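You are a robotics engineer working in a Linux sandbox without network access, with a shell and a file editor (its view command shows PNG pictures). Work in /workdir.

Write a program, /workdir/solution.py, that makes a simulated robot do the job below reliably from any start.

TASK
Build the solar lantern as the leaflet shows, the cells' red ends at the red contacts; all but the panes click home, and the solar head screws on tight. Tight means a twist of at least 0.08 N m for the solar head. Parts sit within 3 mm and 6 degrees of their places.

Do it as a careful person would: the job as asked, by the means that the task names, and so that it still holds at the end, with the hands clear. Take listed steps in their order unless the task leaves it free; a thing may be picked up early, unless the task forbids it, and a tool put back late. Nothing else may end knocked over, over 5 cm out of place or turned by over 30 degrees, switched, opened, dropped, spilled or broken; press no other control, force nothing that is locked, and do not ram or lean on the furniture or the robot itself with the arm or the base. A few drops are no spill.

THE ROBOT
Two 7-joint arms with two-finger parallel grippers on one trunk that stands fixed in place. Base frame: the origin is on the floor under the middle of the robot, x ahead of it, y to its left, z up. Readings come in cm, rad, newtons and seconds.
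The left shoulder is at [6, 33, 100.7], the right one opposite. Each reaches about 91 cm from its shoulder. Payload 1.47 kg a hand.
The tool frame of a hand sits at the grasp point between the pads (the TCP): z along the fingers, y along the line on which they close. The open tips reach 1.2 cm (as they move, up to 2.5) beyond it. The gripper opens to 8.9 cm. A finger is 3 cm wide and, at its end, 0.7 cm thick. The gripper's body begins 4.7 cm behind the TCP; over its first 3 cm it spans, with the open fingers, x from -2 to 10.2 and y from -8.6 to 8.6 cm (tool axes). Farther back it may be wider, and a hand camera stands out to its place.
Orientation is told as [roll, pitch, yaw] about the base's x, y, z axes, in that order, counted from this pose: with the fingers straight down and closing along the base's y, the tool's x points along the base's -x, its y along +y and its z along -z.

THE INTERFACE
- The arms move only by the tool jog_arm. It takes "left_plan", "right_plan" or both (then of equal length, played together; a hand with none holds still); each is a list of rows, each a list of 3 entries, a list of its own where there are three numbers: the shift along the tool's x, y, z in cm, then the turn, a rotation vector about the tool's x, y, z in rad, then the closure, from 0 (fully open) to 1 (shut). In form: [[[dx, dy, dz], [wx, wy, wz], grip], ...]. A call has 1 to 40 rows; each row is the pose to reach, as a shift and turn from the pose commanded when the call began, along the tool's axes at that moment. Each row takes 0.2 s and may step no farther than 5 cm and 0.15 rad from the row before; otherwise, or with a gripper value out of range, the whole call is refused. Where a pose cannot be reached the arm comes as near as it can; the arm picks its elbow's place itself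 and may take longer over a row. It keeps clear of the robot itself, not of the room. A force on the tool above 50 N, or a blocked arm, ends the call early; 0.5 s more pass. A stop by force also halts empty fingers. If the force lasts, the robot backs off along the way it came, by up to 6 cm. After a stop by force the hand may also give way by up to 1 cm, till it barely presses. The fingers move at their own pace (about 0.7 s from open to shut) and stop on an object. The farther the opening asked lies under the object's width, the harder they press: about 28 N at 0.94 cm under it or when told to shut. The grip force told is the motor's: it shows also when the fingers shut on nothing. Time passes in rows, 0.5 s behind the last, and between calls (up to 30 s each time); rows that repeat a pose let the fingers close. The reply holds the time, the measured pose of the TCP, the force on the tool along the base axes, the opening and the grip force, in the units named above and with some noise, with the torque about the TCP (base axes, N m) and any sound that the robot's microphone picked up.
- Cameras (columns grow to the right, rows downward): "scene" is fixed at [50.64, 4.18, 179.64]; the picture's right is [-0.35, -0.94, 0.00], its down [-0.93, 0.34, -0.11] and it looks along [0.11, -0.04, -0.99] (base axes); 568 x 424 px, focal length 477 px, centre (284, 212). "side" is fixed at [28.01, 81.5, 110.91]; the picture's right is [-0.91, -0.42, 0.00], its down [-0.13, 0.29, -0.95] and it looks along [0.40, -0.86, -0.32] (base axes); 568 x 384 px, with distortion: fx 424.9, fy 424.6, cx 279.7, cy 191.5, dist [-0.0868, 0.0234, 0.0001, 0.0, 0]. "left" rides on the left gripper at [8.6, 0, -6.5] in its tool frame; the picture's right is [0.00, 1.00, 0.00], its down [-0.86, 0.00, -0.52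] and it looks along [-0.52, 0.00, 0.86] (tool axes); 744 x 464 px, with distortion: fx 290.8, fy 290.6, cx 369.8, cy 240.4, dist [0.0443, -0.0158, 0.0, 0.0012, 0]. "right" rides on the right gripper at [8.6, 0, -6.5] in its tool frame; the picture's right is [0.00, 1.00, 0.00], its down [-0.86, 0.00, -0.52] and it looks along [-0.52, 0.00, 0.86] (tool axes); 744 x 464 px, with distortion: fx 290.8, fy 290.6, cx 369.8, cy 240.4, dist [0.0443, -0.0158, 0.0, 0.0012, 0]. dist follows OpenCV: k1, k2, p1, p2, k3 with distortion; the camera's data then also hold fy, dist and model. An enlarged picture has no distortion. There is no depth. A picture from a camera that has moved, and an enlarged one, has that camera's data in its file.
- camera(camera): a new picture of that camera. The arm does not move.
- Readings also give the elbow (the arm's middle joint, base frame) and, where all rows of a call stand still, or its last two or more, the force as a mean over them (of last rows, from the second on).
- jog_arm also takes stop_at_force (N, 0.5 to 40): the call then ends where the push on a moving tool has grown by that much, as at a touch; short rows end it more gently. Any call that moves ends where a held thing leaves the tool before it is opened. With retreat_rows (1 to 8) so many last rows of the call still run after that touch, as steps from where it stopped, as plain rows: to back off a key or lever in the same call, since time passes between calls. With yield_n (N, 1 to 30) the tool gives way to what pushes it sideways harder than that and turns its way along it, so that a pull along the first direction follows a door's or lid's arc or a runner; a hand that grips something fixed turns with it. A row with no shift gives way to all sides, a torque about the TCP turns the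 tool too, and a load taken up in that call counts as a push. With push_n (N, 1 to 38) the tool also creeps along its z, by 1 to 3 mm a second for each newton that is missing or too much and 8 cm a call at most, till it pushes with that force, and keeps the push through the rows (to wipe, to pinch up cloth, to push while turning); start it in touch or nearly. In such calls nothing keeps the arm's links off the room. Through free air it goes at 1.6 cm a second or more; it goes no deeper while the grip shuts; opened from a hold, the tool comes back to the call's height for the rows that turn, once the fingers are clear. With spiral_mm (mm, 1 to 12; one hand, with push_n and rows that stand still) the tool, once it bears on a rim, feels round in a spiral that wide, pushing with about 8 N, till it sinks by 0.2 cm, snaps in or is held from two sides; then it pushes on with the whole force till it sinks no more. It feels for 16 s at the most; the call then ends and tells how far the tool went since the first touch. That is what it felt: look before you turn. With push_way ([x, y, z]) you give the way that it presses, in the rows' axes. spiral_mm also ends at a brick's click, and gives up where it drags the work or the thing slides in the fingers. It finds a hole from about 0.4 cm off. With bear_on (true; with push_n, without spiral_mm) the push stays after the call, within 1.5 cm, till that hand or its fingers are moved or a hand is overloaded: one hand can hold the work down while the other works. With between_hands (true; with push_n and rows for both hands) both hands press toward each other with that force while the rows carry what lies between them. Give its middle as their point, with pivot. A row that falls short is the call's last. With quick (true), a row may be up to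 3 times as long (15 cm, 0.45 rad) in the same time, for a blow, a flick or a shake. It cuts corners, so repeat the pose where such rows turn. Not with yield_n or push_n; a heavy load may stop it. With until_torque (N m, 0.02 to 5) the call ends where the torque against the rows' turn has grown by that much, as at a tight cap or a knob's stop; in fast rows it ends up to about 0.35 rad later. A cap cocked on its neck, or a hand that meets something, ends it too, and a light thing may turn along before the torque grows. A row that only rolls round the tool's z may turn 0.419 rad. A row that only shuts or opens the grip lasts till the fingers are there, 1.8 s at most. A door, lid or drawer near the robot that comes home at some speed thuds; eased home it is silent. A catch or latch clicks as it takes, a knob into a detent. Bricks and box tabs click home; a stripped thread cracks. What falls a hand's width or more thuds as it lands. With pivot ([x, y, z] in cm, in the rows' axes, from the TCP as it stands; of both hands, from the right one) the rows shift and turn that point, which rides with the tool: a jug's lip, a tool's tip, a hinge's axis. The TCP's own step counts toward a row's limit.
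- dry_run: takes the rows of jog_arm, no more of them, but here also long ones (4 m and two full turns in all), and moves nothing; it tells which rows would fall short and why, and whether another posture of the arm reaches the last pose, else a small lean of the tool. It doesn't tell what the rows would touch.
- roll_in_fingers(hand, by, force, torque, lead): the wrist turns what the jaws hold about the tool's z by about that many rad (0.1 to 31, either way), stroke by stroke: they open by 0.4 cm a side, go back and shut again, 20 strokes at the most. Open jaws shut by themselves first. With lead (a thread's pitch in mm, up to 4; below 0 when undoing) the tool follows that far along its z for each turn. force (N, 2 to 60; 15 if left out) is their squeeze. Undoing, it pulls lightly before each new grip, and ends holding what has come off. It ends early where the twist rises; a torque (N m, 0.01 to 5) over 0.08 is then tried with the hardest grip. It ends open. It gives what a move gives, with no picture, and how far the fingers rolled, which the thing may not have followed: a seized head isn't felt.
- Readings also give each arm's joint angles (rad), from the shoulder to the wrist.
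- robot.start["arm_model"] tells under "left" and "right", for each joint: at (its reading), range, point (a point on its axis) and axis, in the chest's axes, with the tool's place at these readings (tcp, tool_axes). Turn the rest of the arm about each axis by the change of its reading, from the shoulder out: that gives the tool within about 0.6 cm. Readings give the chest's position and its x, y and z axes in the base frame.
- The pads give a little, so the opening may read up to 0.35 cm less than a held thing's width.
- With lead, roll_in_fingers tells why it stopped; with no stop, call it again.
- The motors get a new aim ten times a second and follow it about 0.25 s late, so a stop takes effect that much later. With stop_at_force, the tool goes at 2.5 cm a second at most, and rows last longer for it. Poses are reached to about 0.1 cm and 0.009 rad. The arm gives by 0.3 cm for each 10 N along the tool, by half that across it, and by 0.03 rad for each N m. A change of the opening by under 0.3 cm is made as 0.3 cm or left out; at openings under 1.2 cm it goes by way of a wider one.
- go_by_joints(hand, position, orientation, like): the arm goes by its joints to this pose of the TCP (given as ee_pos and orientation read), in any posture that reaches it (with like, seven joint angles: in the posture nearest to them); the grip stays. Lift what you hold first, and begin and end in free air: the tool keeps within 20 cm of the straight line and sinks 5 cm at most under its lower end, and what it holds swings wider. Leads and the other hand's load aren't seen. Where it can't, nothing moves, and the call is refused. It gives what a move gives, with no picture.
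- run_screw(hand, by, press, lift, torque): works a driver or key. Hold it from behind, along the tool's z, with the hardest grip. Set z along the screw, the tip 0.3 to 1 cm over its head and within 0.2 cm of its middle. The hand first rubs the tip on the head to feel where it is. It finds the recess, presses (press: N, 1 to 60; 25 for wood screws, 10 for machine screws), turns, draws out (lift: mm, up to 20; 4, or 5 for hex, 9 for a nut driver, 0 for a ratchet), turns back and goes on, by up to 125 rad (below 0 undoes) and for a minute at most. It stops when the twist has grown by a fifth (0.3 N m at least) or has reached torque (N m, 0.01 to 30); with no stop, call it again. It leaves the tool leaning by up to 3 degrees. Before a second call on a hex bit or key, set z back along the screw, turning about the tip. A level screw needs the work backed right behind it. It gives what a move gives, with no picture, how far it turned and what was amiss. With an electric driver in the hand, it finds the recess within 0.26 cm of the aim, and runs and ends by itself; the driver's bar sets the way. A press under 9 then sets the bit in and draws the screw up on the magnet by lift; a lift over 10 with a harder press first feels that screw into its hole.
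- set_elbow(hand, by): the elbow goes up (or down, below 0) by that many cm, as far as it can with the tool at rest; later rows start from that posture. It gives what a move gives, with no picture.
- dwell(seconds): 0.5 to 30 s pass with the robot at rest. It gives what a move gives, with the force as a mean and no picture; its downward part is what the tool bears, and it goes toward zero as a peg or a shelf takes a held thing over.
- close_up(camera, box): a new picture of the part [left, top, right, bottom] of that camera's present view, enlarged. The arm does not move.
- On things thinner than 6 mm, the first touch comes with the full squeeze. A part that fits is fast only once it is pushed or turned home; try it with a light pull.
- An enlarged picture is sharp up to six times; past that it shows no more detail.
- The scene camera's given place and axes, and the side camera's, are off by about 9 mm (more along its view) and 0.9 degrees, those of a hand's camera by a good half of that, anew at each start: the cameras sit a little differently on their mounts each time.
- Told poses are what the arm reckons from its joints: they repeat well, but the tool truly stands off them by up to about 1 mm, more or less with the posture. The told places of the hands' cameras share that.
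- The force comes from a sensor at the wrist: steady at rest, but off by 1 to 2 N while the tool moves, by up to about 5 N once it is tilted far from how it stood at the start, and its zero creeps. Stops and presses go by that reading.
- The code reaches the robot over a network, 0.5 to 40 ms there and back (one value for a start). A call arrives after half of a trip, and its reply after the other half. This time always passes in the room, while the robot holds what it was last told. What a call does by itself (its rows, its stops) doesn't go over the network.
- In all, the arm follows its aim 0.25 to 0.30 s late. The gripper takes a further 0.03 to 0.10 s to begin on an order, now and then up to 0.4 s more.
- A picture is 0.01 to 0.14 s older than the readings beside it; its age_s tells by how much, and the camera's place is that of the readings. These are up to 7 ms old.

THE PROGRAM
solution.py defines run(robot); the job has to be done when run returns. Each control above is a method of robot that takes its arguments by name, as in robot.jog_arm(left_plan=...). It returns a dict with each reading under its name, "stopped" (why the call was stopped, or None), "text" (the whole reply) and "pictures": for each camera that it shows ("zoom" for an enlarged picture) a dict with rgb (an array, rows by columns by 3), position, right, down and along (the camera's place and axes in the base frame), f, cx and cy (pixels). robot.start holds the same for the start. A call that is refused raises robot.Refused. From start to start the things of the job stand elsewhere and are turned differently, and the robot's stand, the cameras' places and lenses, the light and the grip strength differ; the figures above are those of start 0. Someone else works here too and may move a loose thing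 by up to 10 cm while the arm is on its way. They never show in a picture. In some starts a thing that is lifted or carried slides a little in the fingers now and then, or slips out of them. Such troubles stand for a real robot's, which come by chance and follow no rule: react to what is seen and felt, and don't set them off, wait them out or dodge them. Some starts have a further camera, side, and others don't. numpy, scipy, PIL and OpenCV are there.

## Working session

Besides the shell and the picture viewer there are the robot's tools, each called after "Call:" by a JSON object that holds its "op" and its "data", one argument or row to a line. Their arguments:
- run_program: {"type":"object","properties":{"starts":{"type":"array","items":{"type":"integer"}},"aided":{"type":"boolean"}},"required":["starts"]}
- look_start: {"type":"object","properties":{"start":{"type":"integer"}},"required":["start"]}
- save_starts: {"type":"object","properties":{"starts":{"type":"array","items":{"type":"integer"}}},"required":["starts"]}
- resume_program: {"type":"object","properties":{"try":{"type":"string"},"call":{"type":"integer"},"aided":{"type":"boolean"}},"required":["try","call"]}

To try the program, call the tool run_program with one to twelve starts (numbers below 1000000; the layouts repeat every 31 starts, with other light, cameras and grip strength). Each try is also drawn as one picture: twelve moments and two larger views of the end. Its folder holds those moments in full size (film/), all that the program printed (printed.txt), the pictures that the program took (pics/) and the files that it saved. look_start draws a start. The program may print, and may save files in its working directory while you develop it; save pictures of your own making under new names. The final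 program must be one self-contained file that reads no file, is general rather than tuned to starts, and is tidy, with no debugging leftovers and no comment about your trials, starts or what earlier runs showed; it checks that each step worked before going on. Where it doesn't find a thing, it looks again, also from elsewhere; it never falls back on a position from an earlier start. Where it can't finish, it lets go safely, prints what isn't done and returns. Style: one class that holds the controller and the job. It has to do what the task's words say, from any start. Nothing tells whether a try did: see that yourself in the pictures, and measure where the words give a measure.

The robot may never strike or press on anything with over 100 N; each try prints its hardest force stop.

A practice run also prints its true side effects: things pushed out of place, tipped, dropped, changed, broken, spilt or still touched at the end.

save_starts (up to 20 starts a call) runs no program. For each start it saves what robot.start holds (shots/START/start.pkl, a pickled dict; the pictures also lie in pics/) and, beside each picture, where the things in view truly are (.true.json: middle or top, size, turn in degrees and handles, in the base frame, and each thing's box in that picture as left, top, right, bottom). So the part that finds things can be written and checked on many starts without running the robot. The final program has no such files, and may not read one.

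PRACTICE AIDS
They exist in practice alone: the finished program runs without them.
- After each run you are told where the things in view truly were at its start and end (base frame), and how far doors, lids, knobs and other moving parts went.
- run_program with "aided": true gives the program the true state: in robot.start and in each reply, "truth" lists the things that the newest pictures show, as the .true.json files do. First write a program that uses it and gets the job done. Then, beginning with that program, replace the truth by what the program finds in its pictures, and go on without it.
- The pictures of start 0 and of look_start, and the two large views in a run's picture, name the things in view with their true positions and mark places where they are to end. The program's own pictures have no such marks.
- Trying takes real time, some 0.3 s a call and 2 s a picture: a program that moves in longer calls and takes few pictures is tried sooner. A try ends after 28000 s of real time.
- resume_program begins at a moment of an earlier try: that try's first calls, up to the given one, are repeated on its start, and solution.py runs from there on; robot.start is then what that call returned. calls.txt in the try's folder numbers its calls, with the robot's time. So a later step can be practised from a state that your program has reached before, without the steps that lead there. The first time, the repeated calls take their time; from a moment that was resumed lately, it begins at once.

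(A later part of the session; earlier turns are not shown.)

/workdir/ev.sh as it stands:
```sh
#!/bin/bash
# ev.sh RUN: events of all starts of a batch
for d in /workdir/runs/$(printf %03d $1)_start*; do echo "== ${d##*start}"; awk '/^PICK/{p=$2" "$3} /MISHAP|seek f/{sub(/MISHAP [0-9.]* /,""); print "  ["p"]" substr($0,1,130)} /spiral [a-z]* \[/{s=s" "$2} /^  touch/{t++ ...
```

Call:
{"op": "run_program", "data": {
  "starts": [245,246,247,248,249,250,251,252,253,254,255,256]
}}

```text
start 245: the program ran to its end; ended at 779 s after 374 calls; force stops 0; side effects: none; picture: runs/066_start245/film.png
truly, at the start (base frame, cm): lantern base middle [69.3, -7.5, 75.8], turned -171.0 degrees; lantern pane middle [58.2, -21.9, 79.6], turned 22.0 degrees; lantern pane middle [59.9, -25.9, 79.6], turned 22.0 degrees; lantern pane middle [61.6, -30.0, 79.6], turned 22.0 degrees; lantern pane middle [63.2, -34.1, 79.6], turned 22.0 degrees; rechargeable cell middle [50.6, 14.0, 75.2], turned -58.0 degrees; rechargeable cell middle [54.1, 16.2, 75.2], turned -58.0 degrees; battery cover middle [55.0, -1.2, 74.9], turned 12.0 degrees; electric candle middle [44.4, -2.9, 75.7], turned -101.0 degrees; corner post middle [45.3, -23.3, 80.6], turned -94.0 degrees; corner post middle [45.0, -28.1, 80.6], turned -94.0 degrees; corner post middle [44.7, -32.9, 80.6], turned -94.0 degrees; corner post middle [44.4, -37.6, 80.6], turned -94.0 degrees; lantern roof middle [69.2, 29.6, 77.0], turned 56.0 degrees; solar head middle [68.4, 12.1, 75.1], turned 5.0 degrees; cell rest middle [52.4, 15.1, 74.4], turned -58.0 degrees
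truly, at the end (base frame, cm): lantern base middle [58.1, -4.8, 75.8], turned 157.0 degrees; lantern pane middle [62.4, -6.7, 82.7], turned 67.0 degrees; lantern pane middle [59.9, -0.5, 82.7], turned -23.0 degrees; lantern pane middle [56.4, -9.1, 82.7], turned -23.0 degrees; lantern pane middle [53.9, -3.1, 82.7], turned 67.0 degrees; rechargeable cell middle [57.5, -6.3, 76.3], turned 157.0 degrees; rechargeable cell middle [58.8, -3.3, 76.3], turned 156.0 degrees; battery cover middle [58.1, -4.8, 78.2], turned -23.0 degrees; electric candle middle [58.1, -4.8, 81.1], turned 134.0 degrees; corner post middle [64.2, -2.4, 82.1], turned 157.0 degrees; corner post middle [60.5, -10.9, 82.1], turned -113.0 degrees; corner post middle [55.7, 1.2, 82.1], turned -113.0 degrees; corner post middle [52.1, -7.2, 82.1], turned -113.0 degrees; lantern roof middle [58.1, -4.8, 90.1], turned -24.0 degrees; solar head middle [58.1, -4.8, 93.0], turned 135.0 degrees; post holder middle [44.9, -30.5, 75.1], turned -94.0 degrees
The lantern is built.

start 246: the program ran to its end; ended at 878 s after 415 calls; force stops 0; side effects: none; picture: runs/066_start246/film.png
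truly, at the start (base frame, cm): lantern base middle [79.4, 3.8, 75.8], turned -61.0 degrees; lantern pane middle [73.1, -24.0, 79.6], turned 6.0 degrees; lantern pane middle [73.6, -28.4, 79.6], turned 6.0 degrees; lantern pane middle [74.0, -32.8, 79.6], turned 6.0 degrees; lantern pane middle [74.4, -37.1, 79.6], turned 6.0 degrees; rechargeable cell middle [60.3, 13.2, 75.2], turned -99.0 degrees; rechargeable cell middle [64.4, 12.6, 75.2], turned -99.0 degrees; battery cover middle [62.6, -1.4, 74.9], turned -111.0 degrees; electric candle middle [79.6, -14.8, 75.7], turned -61.0 degrees; corner post middle [62.5, -19.0, 80.6], turned -96.0 degrees; corner post middle [62.1, -23.8, 80.6], turned -96.0 degrees; corner post middle [61.6, -28.6, 80.6], turned -96.0 degrees; corner post middle [61.1, -33.4, 80.6], turned -96.0 degrees; lantern roof middle [73.5, 28.9, 77.0], turned -70.0 degrees; solar head middle [59.0, 33.3, 75.1], turned -176.0 degrees; post holder middle [61.8, -26.2, 75.1], turned -96.0 degrees
truly, at the end (base frame, cm): lantern base middle [63.9, 0.1, 75.8], turned -13.0 degrees; lantern pane middle [68.3, -0.9, 82.7], turned 77.0 degrees; lantern pane middle [62.9, -4.4, 82.7], turned -13.0 degrees; lantern pane middle [64.9, 4.5, 82.7], turned -13.0 degrees; lantern pane middle [59.4, 1.0, 82.7], turned 77.0 degrees; rechargeable cell middle [63.5, -1.5, 76.3], turned -13.0 degrees; rechargeable cell middle [64.2, 1.7, 76.3], turned -13.0 degrees; battery cover middle [63.9, 0.1, 78.2], turned -103.0 degrees; electric candle middle [63.9, 0.1, 81.1], turned -159.0 degrees; corner post middle [67.4, -5.4, 82.1], turned 167.0 degrees; corner post middle [69.4, 3.6, 82.1], turned 167.0 degrees; corner post middle [58.4, -3.4, 82.1],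 turned -103.0 degrees; corner post middle [60.4, 5.6, 82.1], turned -103.0 degrees; lantern roof middle [63.9, 0.1, 90.1], turned -103.0 degrees; solar head middle [63.9, 0.1, 93.0], turned -27.0 degrees
The lantern is built.

start 247: the program ran to its end; ended at 426 s after 249 calls; force stops 0; side effects: none; picture: runs/066_start247/film.png
truly, at the start (base frame, cm): lantern base middle [68.5, -0.9, 75.8], turned -86.0 degrees; lantern pane middle [60.2, -18.7, 79.6], turned -13.0 degrees; lantern pane middle [59.1, -22.9, 79.6], turned -13.0 degrees; lantern pane middle [58.1, -27.2, 79.6], turned -13.0 degrees; lantern pane middle [57.1, -31.5, 79.6], turned -13.0 degrees; rechargeable cell middle [47.0, 9.8, 75.2], turned -105.0 degrees; rechargeable cell middle [51.1, 8.7, 75.2], turned -105.0 degrees; battery cover middle [52.5, -3.5, 74.9], turned 0.0 degrees; electric candle middle [50.4, -40.0, 75.7], turned 5.0 degrees; corner post middle [44.8, -16.0, 80.6], turned -90.0 degrees; corner post middle [44.8, -20.8, 80.6], turned -90.0 degrees; corner post middle [44.8, -25.6, 80.6], turned -90.0 degrees; corner post middle [44.9, -30.4, 80.6], turned -90.0 degrees; lantern roof middle [65.9, 17.7, 77.0], turned 54.0 degrees; solar head middle [51.2, 33.7, 75.1], turned -11.0 degrees; post holder middle [44.8, -23.2, 75.1], turned -90.0 degrees
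truly, at the end (base frame, cm): lantern base middle [61.2, 9.7, 77.7], turned -91.0 degrees; lantern pane middle [60.2, -18.7, 79.6], turned -13.0 degrees; lantern pane middle [59.1, -22.9, 79.6], turned -13.0 degrees; lantern pane middle [58.1, -27.2, 79.6], turned -13.0 degrees; lantern pane middle [57.1, -31.5, 79.6], turned -13.0 degrees; rechargeable cell middle [62.8, 9.5, 78.2], turned -92.0 degrees; rechargeable cell middle [59.0, 8.6, 78.6], turned -89.0 degrees; battery cover middle [50.9, 21.9, 74.9], turned 45.0 degrees; electric candle middle [50.4, -40.0, 75.7], turned 5.0 degrees; corner post middle [44.8, -16.0, 80.6], turned -90.0 degrees; corner post middle [44.8, -20.8, 80.6], turned -90.0 degrees; corner post middle [44.8, -25.6, 80.6], turned -90.0 degrees; corner post middle [44.9, -30.4, 80.6], turned -90.0 degrees; lantern roof middle [66.9, 18.6, 77.0], turned 55.0 degrees; solar head middle [51.2, 33.7, 75.1], turned -11.0 degrees; post holder middle [44.8, -23.2, 75.1], turned -90.0 degrees
Stopped: stopped in row 3 (right hand): the force on the tool changed by as much as was asked; the commanded pose now lies on the row's line, as far along as the tool got. Not built in: cell, battery cover, candle, post, post, post, post, pane, pane, pane, pane, roof, solar head.

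start 248: the program ran to its end; ended at 855 s after 406 calls; force stops 0; side effects: none; picture: runs/066_start248/film.png
truly, at the start (base frame, cm): lantern base middle [79.0, -4.8, 75.8], turned 166.0 degrees; lantern pane middle [69.2, -22.8, 79.6], turned -2.0 degrees; lantern pane middle [69.0, -27.2, 79.6], turned -2.0 degrees; lantern pane middle [68.9, -31.6, 79.6], turned -2.0 degrees; lantern pane middle [68.7, -36.0, 79.6], turned -2.0 degrees; rechargeable cell middle [68.7, 20.9, 75.2], turned -86.0 degrees; rechargeable cell middle [72.9, 21.2, 75.2], turned -86.0 degrees; battery cover middle [64.4, 8.8, 74.9], turned -57.0 degrees; electric candle middle [80.0, -19.0, 75.7], turned 23.0 degrees; corner post middle [55.4, -11.8, 80.6], turned -88.0 degrees; corner post middle [55.6, -16.6, 80.6], turned -88.0 degrees; corner post middle [55.7, -21.4, 80.6], turned -88.0 degrees; corner post middle [55.9, -26.2, 80.6], turned -88.0 degrees; lantern roof middle [75.7, 34.8, 77.0], turned -89.0 degrees; solar head middle [58.3, 39.3, 75.1], turned 155.0 degrees; post holder middle [55.7, -19.0, 75.1], turned -88.0 degrees
truly, at the end (base frame, cm): lantern base middle [58.3, -1.0, 75.8], turned -100.0 degrees; lantern pane middle [62.8, -1.7, 82.7], turned 80.0 degrees; lantern pane middle [57.5, -5.6, 82.7], turned -10.0 degrees; lantern pane middle [59.1, 3.5, 82.7], turned -10.0 degrees; lantern pane middle [53.8, -0.2, 82.7], turned 80.0 degrees; rechargeable cell middle [56.7, -0.7, 76.3], turned -100.0 degrees; rechargeable cell middle [59.9, -1.3, 76.3], turned -100.0 degrees; battery cover middle [58.3, -1.0, 78.2], turned -100.0 degrees; electric candle middle [58.3, -1.0, 81.1], turned -156.0 degrees; corner post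 middle [62.0, -6.3, 82.1], turned 170.0 degrees; corner post middle [63.6, 2.7, 82.1], turned 170.0 degrees; corner post middle [53.0, -4.7, 82.1], turned -100.0 degrees; corner post middle [54.6, 4.3, 82.1], turned -100.0 degrees; lantern roof middle [58.3, -1.0, 90.1], turned -100.0 degrees; solar head middle [58.3, -1.0, 93.0], turned -50.0 degrees; post holder middle [55.7, -19.0, 75.1], turned -88.0 degrees
The lantern is built.

start 249: the program ran to its end; ended at 848 s after 404 calls; force stops 0; side effects: none; picture: runs/066_start249/film.png
truly, at the start (base frame, cm): lantern base middle [68.5, 2.8, 75.8], turned -153.0 degrees; lantern pane middle [63.6, -23.9, 79.6], turned -7.0 degrees; lantern pane middle [63.0, -28.2, 79.6], turned -7.0 degrees; lantern pane middle [62.5, -32.6, 79.6], turned -7.0 degrees; lantern pane middle [61.9, -37.0, 79.6], turned -7.0 degrees; rechargeable cell middle [56.2, 21.7, 75.2], turned -113.0 degrees; rechargeable cell middle [60.1, 20.0, 75.2], turned -113.0 degrees; battery cover middle [53.7, 5.0, 74.9], turned 92.0 degrees; electric candle middle [70.2, -15.8, 75.7], turned -18.0 degrees; corner post middle [50.5, -12.7, 80.6], turned -94.0 degrees; corner post middle [50.2, -17.5, 80.6], turned -94.0 degrees; corner post middle [49.9, -22.3, 80.6], turned -94.0 degrees; corner post middle [49.6, -27.1, 80.6], turned -94.0 degrees; lantern roof middle [73.0, 23.0, 77.0], turned 71.0 degrees; solar head middle [59.0, 37.3, 75.1], turned 74.0 degrees; cell rest middle [58.1, 20.9, 74.4], turned -113.0 degrees
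truly, at the end (base frame, cm): lantern base middle [56.0, 0.1, 75.8], turned 169.0 degrees; lantern pane middle [60.5, -0.8, 82.7], turned 80.0 degrees; lantern pane middle [55.1, -4.5, 82.7], turned -11.0 degrees; lantern pane middle [56.7, 4.6, 82.7], turned -11.0 degrees; lantern pane middle [51.4, 0.8, 82.7], turned 79.0 degrees; rechargeable cell middle [55.6, -1.5, 76.3], turned 169.0 degrees; rechargeable cell middle [56.2, 1.6, 76.3], turned 169.0 degrees; battery cover middle [56.0, 0.1, 78.2], turned 79.0 degrees; electric candle middle [56.0, 0.1, 81.1], turned 93.0 degrees; corner post middle [59.6, -5.3, 82.1], turned 169.0 degrees; corner post middle [61.3, 3.7, 82.1], turned 169.0 degrees; corner post middle [50.6, -3.6, 82.1], turned 169.0 degrees; corner post middle [52.3, 5.4, 82.1], turned -101.0 degrees; lantern roof middle [56.0, 0.1, 90.1], turned -11.0 degrees; solar head middle [56.0, 0.1, 93.0], turned -180.0 degrees; post holder middle [50.0, -19.9, 75.1], turned -94.0 degrees
The lantern is built.

start 250: the program ran to its end; ended at 786 s after 370 calls; force stops 0; side effects: none; picture: runs/066_start250/film.png
truly, at the start (base frame, cm): lantern base middle [69.4, -10.1, 75.8], turned -92.0 degrees; lantern pane middle [68.7, -31.6, 79.6], turned 34.0 degrees; lantern pane middle [71.2, -35.2, 79.6], turned 34.0 degrees; lantern pane middle [73.7, -38.8, 79.6], turned 34.0 degrees; lantern pane middle [76.2, -42.4, 79.6], turned 34.0 degrees; rechargeable cell middle [55.6, 5.4, 75.2], turned -80.0 degrees; rechargeable cell middle [59.7, 6.2, 75.2], turned -80.0 degrees; battery cover middle [56.0, -5.4, 74.9], turned 141.0 degrees; electric candle middle [83.1, -13.2, 75.7], turned 156.0 degrees; corner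 post middle [55.9, -28.8, 80.6], turned -88.0 degrees; corner post middle [56.1, -33.6, 80.6], turned -88.0 degrees; corner post middle [56.3, -38.4, 80.6], turned -88.0 degrees; corner post middle [56.5, -43.2, 80.6], turned -88.0 degrees; lantern roof middle [72.1, 7.6, 77.0], turned 9.0 degrees; solar head middle [60.5, 21.9, 75.1], turned 0.0 degrees; post holder middle [56.2, -36.0, 75.1], turned -88.0 degrees
truly, at the end (base frame, cm): lantern base middle [58.0, -7.0, 75.8], turned 162.0 degrees; lantern pane middle [62.4, -8.5, 82.7], turned 72.0 degrees; lantern pane middle [56.6, -11.4, 82.7], turned -18.0 degrees; lantern pane middle [59.5, -2.6, 82.7], turned -18.0 degrees; lantern pane middle [53.7, -5.6, 82.7], turned 72.0 degrees; rechargeable cell middle [58.5, -5.5, 76.3], turned 162.0 degrees; rechargeable cell middle [57.5, -8.5, 76.3], turned 162.0 degrees; battery cover middle [58.0, -7.0, 78.2], turned 162.0 degrees; electric candle middle [58.0, -7.0, 81.1], turned -63.0 degrees; corner post middle [60.9, -12.8, 82.1], turned -108.0 degrees; corner post middle [63.8, -4.1, 82.1], turned -108.0 degrees; corner post middle [52.2, -9.9, 82.1], turned -108.0 degrees; corner post middle [55.1, -1.2, 82.1], turned -109.0 degrees; lantern roof middle [58.0, -7.0, 90.1], turned -18.0 degrees; solar head middle [58.0, -7.0, 93.0], turned 123.0 degrees; post holder middle [56.2, -36.0, 75.1], turned -88.0 degrees
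The lantern is built.

start 251: the program ran to its end; ended at 821 s after 396 calls; force stops 0; side effects: none; picture: runs/066_start251/film.png
truly, at the start (base frame, cm): lantern base middle [71.9, -3.4, 75.8], turned -128.0 degrees; lantern pane middle [72.2, -23.3, 79.6], turned -15.0 degrees; lantern pane middle [71.0, -27.5, 79.6], turned -15.0 degrees; lantern pane middle [69.9, -31.8, 79.6], turned -15.0 degrees; lantern pane middle [68.8, -36.0, 79.6], turned -15.0 degrees; rechargeable cell middle [52.6, 14.5, 75.2], turned -76.0 degrees; rechargeable cell middle [56.7, 15.5, 75.2], turned -76.0 degrees; battery cover middle [54.3, 4.5, 74.9], turned -93.0 degrees; electric candle middle [56.9, -9.1, 75.7], turned -99.0 degrees; corner post middle [51.4, -22.5, 80.6], turned -84.0 degrees; corner post middle [51.9, -27.3, 80.6], turned -84.0 degrees; corner post middle [52.4, -32.1, 80.6], turned -84.0 degrees; corner post middle [52.9, -36.8, 80.6], turned -84.0 degrees; lantern roof middle [71.6, 14.7, 77.0], turned 19.0 degrees; solar head middle [60.5, 35.0, 75.1], turned 47.0 degrees; post holder middle [52.1, -29.7, 75.1], turned -84.0 degrees
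truly, at the end (base frame, cm): lantern base middle [56.1, -7.8, 75.8], turned 163.0 degrees; lantern pane middle [60.5, -9.1, 82.7], turned 74.0 degrees; lantern pane middle [57.4, -3.4, 82.7], turned -17.0 degrees; lantern pane middle [54.9, -12.3, 82.7], turned -16.0 degrees; lantern pane middle [51.7, -6.5, 82.7], turned 74.0 degrees; rechargeable cell middle [55.7, -9.4, 76.3], turned 163.0 degrees; rechargeable cell middle [56.6, -6.3, 76.3], turned 163.0 degrees; battery cover middle [56.1, -7.8, 78.2], turned -107.0 degrees; electric candle middle [56.1, -7.8, 81.1], turned -95.0 degrees; corner post middle [61.9, -4.8, 82.1], turned -107.0 degrees; corner post middle [59.2, -13.6, 82.1], turned -107.0 degrees; corner post middle [53.1, -2.1, 82.1], turned -106.0 degrees; corner post middle [50.4, -10.9, 82.1], turned -106.0 degrees; lantern roof middle [56.1, -7.8, 90.1], turned -16.0 degrees; solar head middle [56.1, -7.8, 93.0], turned 175.0 degrees; post holder middle [52.1, -29.7, 75.1], turned -84.0 degrees
The lantern is built.

start 252: the program ran to its end; ended at 799 s after 376 calls; force stops 0; side effects: none; picture: runs/066_start252/film.png
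truly, at the start (base frame, cm): lantern base middle [65.9, 5.1, 75.8], turned -136.0 degrees; lantern pane middle [64.5, -15.8, 79.6], turned -1.0 degrees; lantern pane middle [64.4, -20.2, 79.6], turned -1.0 degrees; lantern pane middle [64.3, -24.6, 79.6], turned -1.0 degrees; lantern pane middle [64.2, -29.0, 79.6], turned -1.0 degrees; rechargeable cell middle [44.9, 12.6, 75.2], turned -88.0 degrees; rechargeable cell middle [49.1, 12.7, 75.2], turned -88.0 degrees; battery cover middle [46.4, -5.9, 74.9], turned -20.0 degrees; electric candle middle [47.2, 24.1, 75.7], turned -116.0 degrees; corner post middle [53.9, -26.5, 80.6], turned -98.0 degrees; corner post middle [53.3, -31.3, 80.6], turned -98.0 degrees; corner post middle [52.6, -36.1, 80.6], turned -98.0 degrees; corner post middle [52.0, -40.8, 80.6], turned -98.0 degrees; lantern roof middle [61.6, 22.9, 77.0], turned 95.0 degrees; solar head middle [49.2, 35.8, 75.1], turned -165.0 degrees; post holder middle [52.9, -33.7, 75.1], turned -98.0 degrees
truly, at the end (base frame, cm): lantern base middle [55.7, 0.2, 75.8], turned 164.0 degrees; lantern pane middle [60.1, -1.1, 82.7], turned 74.0 degrees; lantern pane middle [54.4, -4.2, 82.7], turned -16.0 degrees; lantern pane middle [57.0, 4.7, 82.7], turned -16.0 degrees; lantern pane middle [51.2, 1.4, 82.7], turned 74.0 degrees; rechargeable cell middle [55.2, -1.4, 76.3], turned 164.0 degrees; rechargeable cell middle [56.1, 1.7, 76.3], turned 164.0 degrees; battery cover middle [55.7, 0.2, 78.2], turned -16.0 degrees; electric candle middle [55.7, 0.2, 81.1], turned 29.0 degrees; corner post middle [61.4, 3.3, 82.1], turned 163.0 degrees; corner post middle [58.8, -5.5, 82.1], turned -106.0 degrees; corner post middle [50.0, -2.9, 82.1],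 turned -106.0 degrees; corner post middle [52.6, 5.9, 82.1], turned 163.0 degrees; lantern roof middle [55.7, 0.2, 90.1], turned 74.0 degrees; solar head middle [55.7, 0.2, 93.0], turned -49.0 degrees; post holder middle [52.9, -33.7, 75.1], turned -98.0 degrees
The lantern is built.

start 253: the program ran to its end; ended at 823 s after 398 calls; force stops 0; side effects: none; picture: runs/066_start253/film.png
truly, at the start (base frame, cm): lantern base middle [73.0, -7.4, 75.8], turned -119.0 degrees; lantern pane middle [71.2, -21.2, 79.6], turned -10.0 degrees; lantern pane middle [70.4, -25.5, 79.6], turned -10.0 degrees; lantern pane middle [69.7, -29.9, 79.6], turned -10.0 degrees; lantern pane middle [68.9, -34.2, 79.6], turned -10.0 degrees; rechargeable cell middle [57.5, 14.0, 75.2], turned -88.0 degrees; rechargeable cell middle [61.7, 14.2, 75.2], turned -88.0 degrees; battery cover middle [57.5, 1.1, 74.9], turned 33.0 degrees; electric candle middle [78.4, 8.8, 75.7], turned -25.0 degrees; corner post middle [57.3, -18.0, 80.6], turned -90.0 degrees; corner post middle [57.3, -22.8, 80.6], turned -90.0 degrees; corner post middle [57.3, -27.6, 80.6], turned -90.0 degrees; corner post middle [57.3, -32.4, 80.6], turned -90.0 degrees; lantern roof middle [75.5, 25.4, 77.0], turned -13.0 degrees; solar head middle [63.8, 24.3, 75.1], turned 177.0 degrees; cell rest middle [59.6, 14.1, 74.4], turned -88.0 degrees
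truly, at the end (base frame, cm): lantern base middle [59.1, -4.0, 75.8], turned -103.0 degrees; lantern pane middle [63.6, -5.0, 82.7], turned 77.0 degrees; lantern pane middle [60.1, 0.6, 82.7], turned -12.0 degrees; lantern pane middle [58.2, -8.4, 82.7], turned -13.0 degrees; lantern pane middle [54.6, -2.9, 82.7], turned 77.0 degrees; rechargeable cell middle [57.6, -3.6, 76.3], turned -103.0 degrees; rechargeable cell middle [60.7, -4.3, 76.3], turned -103.0 degrees; battery cover middle [59.1, -4.0, 78.2], turned 77.0 degrees; electric candle middle [59.1, -4.0, 81.1], turned -137.0 degrees; corner post middle [64.6, -0.5, 82.1], turned 167.0 degrees; corner post middle [62.6, -9.5, 82.1], turned -103.0 degrees; corner post middle [55.6, 1.5, 82.1], turned -103.0 degrees; corner post middle [53.6, -7.4, 82.1], turned -103.0 degrees; lantern roof middle [59.1, -4.0, 90.1], turned -103.0 degrees; solar head middle [59.1, -4.0, 93.0], turned -61.0 degrees; post holder middle [57.3, -25.2, 75.1], turned -90.0 degrees
The lantern is built.

start 254: the program ran to its end; ended at 794 s after 387 calls; force stops 0; side effects: none; picture: runs/066_start254/film.png
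truly, at the start (base frame, cm): lantern base middle [65.2, -7.7, 75.8], turned -4.0 degrees; lantern pane middle [66.2, -22.9, 79.6], turned 11.0 degrees; lantern pane middle [67.1, -27.2, 79.6], turned 11.0 degrees; lantern pane middle [67.9, -31.5, 79.6], turned 11.0 degrees; lantern pane middle [68.8, -35.8, 79.6], turned 11.0 degrees; rechargeable cell middle [50.3, 18.8, 75.2], turned -85.0 degrees; rechargeable cell middle [54.5, 19.1, 75.2], turned -85.0 degrees; battery cover middle [47.0, 5.0, 74.9], turned -77.0 degrees; electric candle middle [65.7, 14.2, 75.7], turned -95.0 degrees; corner post middle [46.3, -19.5, 80.6], turned -74.0 degrees; corner post middle [47.6, -24.1, 80.6], turned -74.0 degrees; corner post middle [49.0, -28.7, 80.6], turned -74.0 degrees; corner post middle [50.3, -33.4, 80.6], turned -74.0 degrees; lantern roof middle [68.2, 29.9, 77.0], turned 73.0 degrees; solar head middle [49.2, 31.8, 75.1], turned 111.0 degrees; cell rest middle [52.4, 19.0, 74.4], turned -85.0 degrees
truly, at the end (base frame, cm): lantern base middle [58.1, -5.8, 75.8], turned -12.0 degrees; lantern pane middle [62.5, -6.7, 82.7], turned 78.0 degrees; lantern pane middle [59.0, -1.3, 82.7], turned -12.0 degrees; lantern pane middle [57.1, -10.3, 82.7], turned -12.0 degrees; lantern pane middle [53.5, -4.8, 82.7], turned 78.0 degrees; rechargeable cell middle [57.7, -7.4, 76.3], turned -12.0 degrees; rechargeable cell middle [58.4, -4.2, 76.3], turned -13.0 degrees; battery cover middle [58.1, -5.8, 78.2], turned -102.0 degrees; electric candle middle [58.1, -5.8, 81.1], turned -170.0 degrees; corner post middle [63.5, -2.3, 82.1], turned -103.0 degrees; corner post middle [61.6, -11.3, 82.1], turned -103.0 degrees; corner post middle [54.6, -0.3,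 82.1], turned -103.0 degrees; corner post middle [52.6, -9.3, 82.1], turned -102.0 degrees; lantern roof middle [58.1, -5.8, 90.1], turned -12.0 degrees; solar head middle [58.1, -5.8, 93.0], turned -122.0 degrees; post holder middle [48.3, -26.4, 75.1], turned -74.0 degrees
The lantern is built.

start 255: the program ran to its end; ended at 822 s after 398 calls; force stops 0; side effects: none; picture: runs/066_start255/film.png
truly, at the start (base frame, cm): lantern base middle [67.5, -7.0, 75.8], turned -7.0 degrees; lantern pane middle [66.6, -20.9, 79.6], turned -1.0 degrees; lantern pane middle [66.6, -25.3, 79.6], turned -1.0 degrees; lantern pane middle [66.5, -29.7, 79.6], turned -1.0 degrees; lantern pane middle [66.4, -34.1, 79.6], turned -1.0 degrees; rechargeable cell middle [44.5, 17.6, 75.2], turned -76.0 degrees; rechargeable cell middle [48.6, 18.6, 75.2], turned -76.0 degrees; battery cover middle [47.8, -3.3, 74.9], turned 118.0 degrees; electric candle middle [54.9, 12.5, 75.7], turned 67.0 degrees; corner post middle [46.3, -24.3, 80.6], turned -52.0 degrees; corner post middle [49.3, -28.1, 80.6], turned -52.0 degrees; corner post middle [52.3, -31.9, 80.6], turned -52.0 degrees; corner post middle [55.2, -35.6, 80.6], turned -52.0 degrees; lantern roof middle [68.0, 22.1, 77.0], turned 105.0 degrees; solar head middle [63.1, 9.3, 75.1], turned -161.0 degrees; cell rest middle [46.6, 18.1, 74.4], turned -76.0 degrees
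truly, at the end (base frame, cm): lantern base middle [58.1, -5.9, 75.8], turned -17.0 degrees; lantern pane middle [62.6, -7.2, 82.7], turned 73.0 degrees; lantern pane middle [56.9, -10.3, 82.7], turned -17.0 degrees; lantern pane middle [59.4, -1.5, 82.7], turned -16.0 degrees; lantern pane middle [53.7, -4.7, 82.7], turned 73.0 degrees; rechargeable cell middle [57.7, -7.5, 76.3], turned -17.0 degrees; rechargeable cell middle [58.6, -4.4, 76.3], turned -16.0 degrees; battery cover middle [58.1, -5.9, 78.2], turned 73.0 degrees; electric candle middle [58.1, -5.9, 81.1], turned 51.0 degrees; corner post middle [61.2, -11.7, 82.1], turned -17.0 degrees; corner post middle [63.9, -2.8, 82.1], turned -18.0 degrees; corner post middle [52.4, -9.0, 82.1], turned -17.0 degrees; corner post middle [55.1, -0.2, 82.1], turned -108.0 degrees; lantern roof middle [58.1, -5.9, 90.1], turned 73.0 degrees; solar head middle [58.1, -5.9, 93.0], turned -21.0 degrees; post holder middle [50.8, -30.0, 75.1], turned -52.0 degrees
The lantern is built.

start 256: the program ran to its end; ended at 763 s after 349 calls; force stops 0; side effects: none; picture: runs/066_start256/film.png
truly, at the start (base frame, cm): lantern base middle [58.5, -1.7, 75.8], turned -93.0 degrees; lantern pane middle [58.1, -20.7, 79.6], turned 1.0 degrees; lantern pane middle [58.2, -25.1, 79.6], turned 1.0 degrees; lantern pane middle [58.2, -29.5, 79.6], turned 1.0 degrees; lantern pane middle [58.3, -33.9, 79.6], turned 1.0 degrees; rechargeable cell middle [45.5, 19.6, 75.2], turned -107.0 degrees; rechargeable cell middle [49.5, 18.4, 75.2], turned -107.0 degrees; battery cover middle [45.2, -2.2, 74.9], turned 65.0 degrees; electric candle middle [58.1, -13.8, 75.7], turned 9.0 degrees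; corner post middle [46.5, -16.5, 80.6], turned -89.0 degrees; corner post middle [46.6, -21.3, 80.6], turned -89.0 degrees; corner post middle [46.6, -26.1, 80.6], turned -89.0 degrees; corner post middle [46.7, -30.9, 80.6], turned -89.0 degrees; lantern roof middle [69.7, 15.3, 77.0], turned 94.0 degrees; solar head middle [57.7, 30.2, 75.1], turned 175.0 degrees; cell rest middle [47.5, 19.0, 74.4], turned -107.0 degrees
truly, at the end (base frame, cm): lantern base middle [58.6, -1.4, 75.8], turned -107.0 degrees; lantern pane middle [63.0, -2.9, 82.7], turned 73.0 degrees; lantern pane middle [59.9, 2.9, 82.7], turned -17.0 degrees; lantern pane middle [57.2, -5.9, 82.7], turned -17.0 degrees; lantern pane middle [54.2, -0.1, 82.7], turned 73.0 degrees; rechargeable cell middle [60.1, -1.9, 76.3], turned -108.0 degrees; rechargeable cell middle [57.1, -1.0, 76.3], turned -107.0 degrees; battery cover middle [58.6, -1.4, 78.2], turned 73.0 degrees; electric candle middle [58.6, -1.4, 81.1], turned -143.0 degrees; corner post middle [64.3, 1.6, 82.1], turned 163.0 degrees; corner post middle [61.6, -7.2, 82.1], turned 163.0 degrees; corner post middle [55.5, 4.3, 82.1], turned -107.0 degrees; corner post middle [52.8, -4.5, 82.1], turned -107.0 degrees; lantern roof middle [58.6, -1.4, 90.1], turned 73.0 degrees; solar head middle [58.6, -1.4, 93.0], turned -40.0 degrees; post holder middle [46.6, -23.7, 75.1], turned -89.0 degrees
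The lantern is built.
```

```bash
cd /workdir && N=12 ./ev.sh 66
```

```text
== 245
  touches 14 spirals 
== 246
  [base left]  stopped in row 7 (left hand): the held thing left the tool; the commanded pose is now the measured one
  [base left]  seek found [70.91  0.4  75.75] [0. 0. 1.]  None
  touches 14 spirals 
== 247
  [cell left]  stopped in row 2 (left hand): the held thing left the tool; the commanded pose is now the measured one
  [cell left]  seek found [55.63 -2.79 76.59] [ 0.02 -1.    0.05]  None
  [cell right]  stopped in row 2 (right hand): the held thing left the tool; the commanded pose is now the measured one
  [cell right]  seek found [55.6  -2.93 76.78] [ 0.   -0.96  0.27]  None
  [cell right]  the base is not where it was
  [cell right]  seek found [55.96 -2.36 75.84] [0. 0. 1.]  None
  [cell right]  the cell does not go in
  [cell right]  stopped in row 3 (right hand): the force on the tool changed by as much as was asked; the commanded pose now lies on the row's l
  touches 7 spirals  cell
== 248
  touches 14 spirals 
== 249
  [battery cover]  the battery cover is not where it was
  [battery cover]  seek found [49.21 -1.26 74.94] [ 0. -0.  1.]  None
  touches 14 spirals 
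== 250
  touches 14 spirals 
== 251
  [pane right]  stopped in row 4 (right hand): the held thing left the tool; the commanded pose is now the measured one
  [pane right]  seek found [ 71.1  -26.98  79.26] [0.01 0.04 1.  ] stowed None
  touches 14 spirals 
== 252
  touches 15 spirals 
== 253
  touches 14 spirals 
== 254
  [cell left]  the cell has slipped in the hand
  [cell left]  seek found [57.87 -4.39 76.7 ] [ 1. -0. -0.]  None
  touches 15 spirals 
== 255
  touches 15 spirals 
== 256
  touches 14 spirals 
```

```bash
cd /workdir && grep -v "^      \(cand\|any\)" runs/066_start247/log.txt | awk '/STEP .* fit_part cell/{c++} c>=2' | grep -v "^      fit cell" | cut -c1-175 | head -120
```

```text
STEP 94 fit_part cell
PICK cell left call 94 [51.11  8.79 75.13] -> [55.63 -3.   76.27] cost 1.19
    95 187s jog_ l [58.59 -2.99 81.13] F [ 0.2  0.1 -0.1] w 2.81 g 0.0 j3 0.02  
    96 188s jog_ l [58.62 -3.03 83.93] F [0.2 0.2 0.2] w 2.81 g 0.0 j3 0.02  
    97 189s go_b l [51.11  8.79 83.99] F [ 0.2  0.4 -0.1] w 2.81 g 0.1 j3 0.01  
    98 191s jog_ l [51.15  8.77 81.24] F [ 0.  -0.2  0.4] w 2.81 g 0.1 j3 0.02 {'stop_at_force': 8} 
    100 192s jog_ l [50.99  8.74 80.62] F [0.1 0.  0.2] w 2.81 g 0.1 j3 0.01  
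    101 194s jog_ l [51.08  8.59 77.88] F [0.  0.  0.3] w 2.81 g 0.1 j3 0.02 {'stop_at_force': 5} 
    102 196s jog_ l [51.09  8.66 77.29] F [-0.3  0.1  0.7] w 2.81 g 0.0 j3 0.02 {'stop_at_force': 2.5} ['stopped in row 8 (left hand): touch']
    103 197s jog_ l [51.09  8.66 77.31] F [-0.2 -0.2  0.9] w 1.4 g 27.8 j3 0.02  
    104 199s jog_ l [51.05  8.62 81.23] F [ 0.   0.2 -0.3] w 1.4 g 27.8 j3 0.03  
    105 200s jog_ l [51.07  8.64 84.23] F [-0.3  0.  -0.1] w 1.4 g 27.9 j3 0.03  
    106 202s jog_ l [55.68 -3.01 84.08] F [ 0.3  0.1 -0.1] w 1.4 g 27.5 j3 0.03  
    107 204s jog_ l [55.63 -2.96 81.41] F [-0.3  0.2  0.1] w 0.0 g 23.0 j3 0.03 {'stop_at_force': 8} ['stopped in row 2 (left hand): the held thing left the tool; the commande
  MISHAP 203.6 stopped in row 2 (left hand): the held thing left the tool; the commanded pose is now the measured one
    108 205s jog_ l [55.64 -2.92 84.37] F [ 0.   0.6 -0.3] w 0.0 g 22.8 j3 0.04  
  seek cell [55.66 -2.94 74.64]
    110 207s go_b l [ 36.97  45.01 113.03] F [ 0.1 -0.2 -0.2] w 0.0 g 22.4 j3 0.0  
    111 210s go_b r [ 56.59  -7.96 100.66] F [1.1 0.6 0.2] w 8.89 g 0.1 j3 0.0  
    113 215s go_b r [ 51.56   0.22 100.71] F [ 0.7  0.  -0.1] w 8.89 g 0.0 j3 0.05  
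    115 218s go_b r [ 60.07  -0.19 100.66] F [ 0.1 -0.1  0.1] w 8.89 g 0.0 j3 -0.01  
  seek found [55.63 -2.79 76.59] [ 0.02 -1.    0.05]  None
PICK cell right call 116 [55.63 -2.84 76.59] -> [55.63 -3.   76.27] cost 1.18
    117 223s jog_ r [ 60.07  -0.19 100.67] F [ 0.3  0.  -0.1] w 2.77 g 0.0 j3 -0.0  
    118 225s go_b r [55.62 -2.87 83.94] F [0.6 0.1 0.1] w 2.77 g 0.2 j3 0.0  
    119 226s jog_ r [55.66 -2.82 82.7 ] F [0.7 0.1 0.2] w 2.77 g 0.0 j3 0.0 {'stop_at_force': 8} 
    121 227s jog_ r [55.65 -2.72 82.03] F [0.6 0.1 0.3] w 2.77 g 0.2 j3 -0.02  
    122 229s jog_ r [55.58 -2.61 79.41] F [0.9 0.  0.7] w 2.77 g 0.1 j3 -0.01 {'stop_at_force': 5} 
    123 231s jog_ r [55.61 -2.65 79.34] F [ 1.2 -0.1  0.7] w 2.77 g 0.1 j3 -0.01 {'stop_at_force': 2.5} ['stopped in row 4 (right hand): touch']
    124 232s jog_ r [55.57 -2.64 79.38] F [-0.8  0.1  1.8] w 1.33 g 28.4 j3 -0.01  
    125 233s jog_ r [55.56 -2.66 83.37] F [ 0.6 -0.1 -0.1] w 1.33 g 28.3 j3 -0.01  
    126 234s jog_ r [55.53 -2.63 85.1 ] F [ 0.6  0.1 -0.3] w 1.33 g 27.9 j3 -0.0  
    127 235s jog_ r [55.62 -3.2  84.72] F [ 0.6  0.  -0.6] w 1.33 g 27.9 j3 0.03  
    128 237s jog_ r [55.63 -3.09 81.87] F [ 0.6  0.1 -0.4] w 0.0 g 22.9 j3 0.03 {'stop_at_force': 8} ['stopped in row 2 (right hand): the held thing left the tool; the command
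  MISHAP 236.9 stopped in row 2 (right hand): the held thing left the tool; the commanded pose is now the measured one
    129 238s jog_ r [55.66 -3.08 84.83] F [ 0.8  0.4 -0.4] w 0.0 g 22.5 j3 0.04  
  seek cell [55.67 -2.97 74.65]
    131 242s go_b r [ 56.59  -8.08 100.67] F [0.6 0.2 0.1] w 0.0 g 22.7 j3 -0.05  
    132 244s jog_ r [ 56.59  -8.07 100.64] F [ 0.7  0.3 -0.1] w 8.89 g 0.1 j3 -0.05  
    134 249s go_b r [ 51.57   0.27 100.63] F [ 0.5  0.  -0.2] w 8.89 g 0.1 j3 0.06  
    136 252s go_b r [ 60.11  -0.21 100.7 ] F [ 0.2 -0.1  0. ] w 8.89 g 0.1 j3 -0.02  
  seek found [55.6  -2.93 76.78] [ 0.   -0.96  0.27]  None
PICK cell right call 137 [55.6  -2.98 76.79] -> [55.63 -3.   76.27] cost 1.41
    138 257s jog_ r [ 60.1   -0.22 100.72] F [ 0.5 -0.1  0. ] w 2.85 g 0.0 j3 -0.02  
    139 259s go_b r [55.6  -3.14 84.18] F [0.8 0.1 1.2] w 2.85 g 0.2 j3 0.01  
    140 260s jog_ r [55.68 -3.24 83.24] F [0.6 0.2 1.3] w 2.85 g 0.1 j3 0.01 {'stop_at_force': 8} 
    142 261s jog_ r [55.45 -3.09 82.47] F [0.6 0.1 1.5] w 2.85 g 0.0 j3 0.0  
    143 263s jog_ r [55.59 -2.98 79.67] F [0.7 0.2 1.4] w 2.85 g 0.0 j3 0.0 {'stop_at_force': 5} 
    144 265s jog_ r [55.57 -3.   79.34] F [1.  0.2 1.5] w 2.85 g 0.1 j3 0.0 {'stop_at_force': 2.5} ['stopped in row 7 (right hand): touch']
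    145 266s jog_ r [55.55 -2.98 79.36] F [-0.1  0.4  2. ] w 1.4 g 27.8 j3 0.0  
    146 267s jog_ r [55.57 -3.   83.33] F [0.8 0.4 0.8] w 1.4 g 27.5 j3 0.01  
    147 268s jog_ r [55.56 -2.99 85.37] F [0.5 0.1 0.9] w 1.4 g 28.4 j3 0.01  
    148 270s jog_ r [55.63 -3.79 84.58] F [ 0.6  0.5 -0.8] w 1.4 g 27.6 j3 0.11  
    149 272s jog_ r [55.63 -3.86 81.39] F [ 0.6  0.3 -0.6] w 1.4 g 27.2 j3 0.11 {'stop_at_force': 8} 
      fit base [34] [-0.15 -0.12 -0.01  0.   -0.    0.  ] 0.88
  align cell [ 0.04  0.09  0.18 -0.    0.01  0.  ]
    151 273s jog_ r [55.56 -3.69 81.51] F [ 0.8  0.2 -1.1] w 1.4 g 27.7 j3 0.1  
      fit base [35] [ 0.    0.02  0.01  0.   -0.    0.  ] 0.84
  align cell [-0.07  0.    0.03  0.01 -0.    0.  ]
    153 277s jog_ r [55.58 -3.63 79.04] F [ 1.4  0.7 -2.2] w 1.4 g 28.2 j3 0.11 {'stop_at_force': 4} ['stopped in row 11 (right hand): touch']
  touch cell [0.02 0.03 0.4 ]
    154 279s jog_ r [55.6  -3.63 78.92] F [-8.  -4.9 19.6] w 1.4 g 27.4 j3 0.1 {'push_n': 20} 
  press 20 [55.6  -3.63 78.92] 
    155 280s jog_ r [55.62 -3.61 78.91] F [-12.8  -7.5  29.8] w 1.4 g 27.5 j3 0.1 {'push_n': 30} 
  press 30 [55.62 -3.61 78.91] 
    156 282s jog_ r [55.64 -3.59 78.9 ] F [-15.5  -9.1  35.3] w 1.4 g 28.5 j3 0.1 {'push_n': 36} 
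  press 36 [55.64 -3.59 78.9 ] 
    157 283s jog_ r [55.53 -3.69 79.17] F [ 0.3  0.1 -3.7] w 1.4 g 28.0 j3 0.11  
      fit base [36] [ 0.   -0.13  0.16 -0.01  0.   -0.  ] 0.78
  align cell [ 2.48  0.07  0.06  0.01 -0.    0.  ]
    159 285s jog_ r [55.47 -3.62 81.87] F [ 0.2  0.4 -0.2] w 1.4 g 28.6 j3 0.12  
      fit base [37] [-0.03 -0.08 -0.14  0.01 -0.   -0.01] 0.84
  align cell [-0.39  0.1   0.01 -0.01  0.    0.  ]
    161 287s jog_ r [55.42 -3.62 81.48] F [ 0.7  0.3 -0.4] w 1.4 g 27.9 j3 0.12  
      fit base [38] [-0.    0.03 -0.    0.   -0.    0.  ] 0.84
  align cell [-0.02  0.04 -0.   -0.    0.    0.  ]
    163 290s jog_ r [55.34 -3.6  79.63] F [ 0.9  0.3 -0.5] w 1.4 g 27.6 j3 0.12 {'stop_at_force': 4} ['stopped in row 9 (right hand): touch']
  touch cell [-0.04  0.02  0.97]
    164 301s jog_ r [54.88 -2.98 78.92] F [2.4 0.5 5.8] w 1.4 g 28.0 j3 0.12 {'push_n': 8, 'spiral_mm': 3} ['the right tool went since the first touch: [-0.53, 0.61, -0.06]']
  spiral cell [-0.5   0.64  0.26]
    165 302s jog_ r [54.89 -2.97 78.92] F [-4.4 -4.2 20.2] w 1.4 g 27.9 j3 0.12 {'push_n': 20} 
  press 20 [54.89 -2.97 78.92] 
    166 304s jog_ r [54.91 -2.95 78.91] F [-8.8 -6.5 29.1] w 1.4 g 27.8 j3 0.12 {'push_n': 30} 
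  press 30 [54.91 -2.95 78.91] 
    167 306s jog_ r [54.93 -2.94 78.9 ] F [-12.   -8.3  36.1] w 1.4 g 27.9 j3 0.12 {'push_n': 36} 
  press 36 [54.93 -2.94 78.9 ] 
    168 307s jog_ r [54.55 -3.06 79.04] F [ 0.6  0.3 -4.3] w 1.4 g 27.6 j3 0.13  
      fit base [39] [-0.61  0.7   0.08 -0.    0.    0.  ] 0.36
  MISHAP 307.0 the base is not where it was
    170 309s jog_ r [54.6  -3.01 82.32] F [ 0.5  0.3 -0.4] w 1.4 g 28.1 j3 0.14  
  seek base [56.95 -2.82 73.99]
    172 310s jog_ r [54.63 -3.03 84.44] F [ 0.5  0.5 -0.5] w 1.4 g 28.4 j3 0.14  
    173 314s jog_ r [ 50.95 -21.69 102.36] F [0.7 0.6 0.1] w 1.4 g 27.8 j3 -0.02  
    174 317s jog_ r [ 37.06 -34.02 112.88] F [ 0.6  0.5 -0.4] w 1.4 g 27.8 j3 -0.08  
    175 321s go_b l [ 52.68  -5.68 100.7 ] F [-0.2  0.4  0.2] w 0.0 g 22.9 j3 0.03  
    176 323s jog_ l [ 52.66  -5.66 100.68] F [-0.2  0.3  0.2] w 8.89 g 0.1 j3 0.03  
    178 328s go_b l [ 58.21   2.25 100.67] F [-0.3  0.2  0.2] w 8.89 g 0.0 j3 -0.05  
    180 332s go_b l [ 57.1   -8.02 100.68] F [-0.1  0.4  0. ] w 8.89 g 0.0 j3 0.04  
      fit base [43] [-0.46 -0.99  0.05  0.   -0.    0.  ] 0.86
  seek found [55.96 -2.36 75.84] [0. 0. 1.]  None
PICK cell right call 181 [54.59 -2.18 79.98] -> [54.36 -2.36 76.34] cost 0.39
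    182 335s go_b l [ 37.03  44.97 113.03] F [-0.4  0.2  0.4] w 8.89 g 0.0 j3 -0.0  
    183 342s jog_ r [54.42 -3.01 84.58] F [ 0.5  0.6 -0.5] w 1.4 g 28.4 j3 0.16  
    184 344s jog_ r [54.41 -3.19 81.49] F [ 0.1  0.4 -0.6] w 1.4 g 27.9 j3 0.12 {'stop_at_force': 8} 
      fit base [44] [-0.18 -0.01 -0.08  0.    0.    0.  ] 0.86
  align cell [-0.09  0.04  0.19  0.    0.   -0.  ]
    186 346s jog_ r [54.38 -3.11 81.42] F [ 0.6  0.4 -0.7] w 1.4 g 27.8 j3 0.12  
      fit base [45] [ 0.02  0.01  0.    0.    0.   -0.  ] 0.85
  align cell [-0.01  0.    0.09  0.    0.   -0.  ]
    188 347s jog_ r [54.33 -2.99 81.44] F [ 0.8  0.4 -0.7] w 1.4 g 27.6 j3 0.12  
      fit base [46] [-0.01 -0.03  0.01  0.   -0.    0.  ] 0.84
  align cell [-0.02 -0.03  0.    0.   -0.01  0.  ]
    190 350s jog_ r [54.42 -2.96 79.08] F [ 1.6  0.9 -1.8] w 1.4 g 27.6 j3 0.12 {'stop_at_force': 4} ['stopped in row 11 (right hand): touch']
  touch cell [0.05 0.04 0.46]
    191 352s jog_ r [54.45 -2.96 78.9 ] F [-9.8 -6.  20.9] w 1.4 g 28.1 j3 0.11 {'push_n': 20} 
  press 20 [54.45 -2.96 78.9 ] 
    192 354s jog_ r [54.47 -2.94 78.89] F [-13.1  -8.   30.7] w 1.4 g 28.2 j3 0.11 {'push_n': 30} 
  press 30 [54.47 -2.94 78.89] 
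    193 356s jog_ r [54.49 -2.92 78.88] F [-15.3  -9.3  35.9] w 1.4 g 28.1 j3 0.11 {'push_n': 36} 
  press 36 [54.49 -2.92 78.88] 
```

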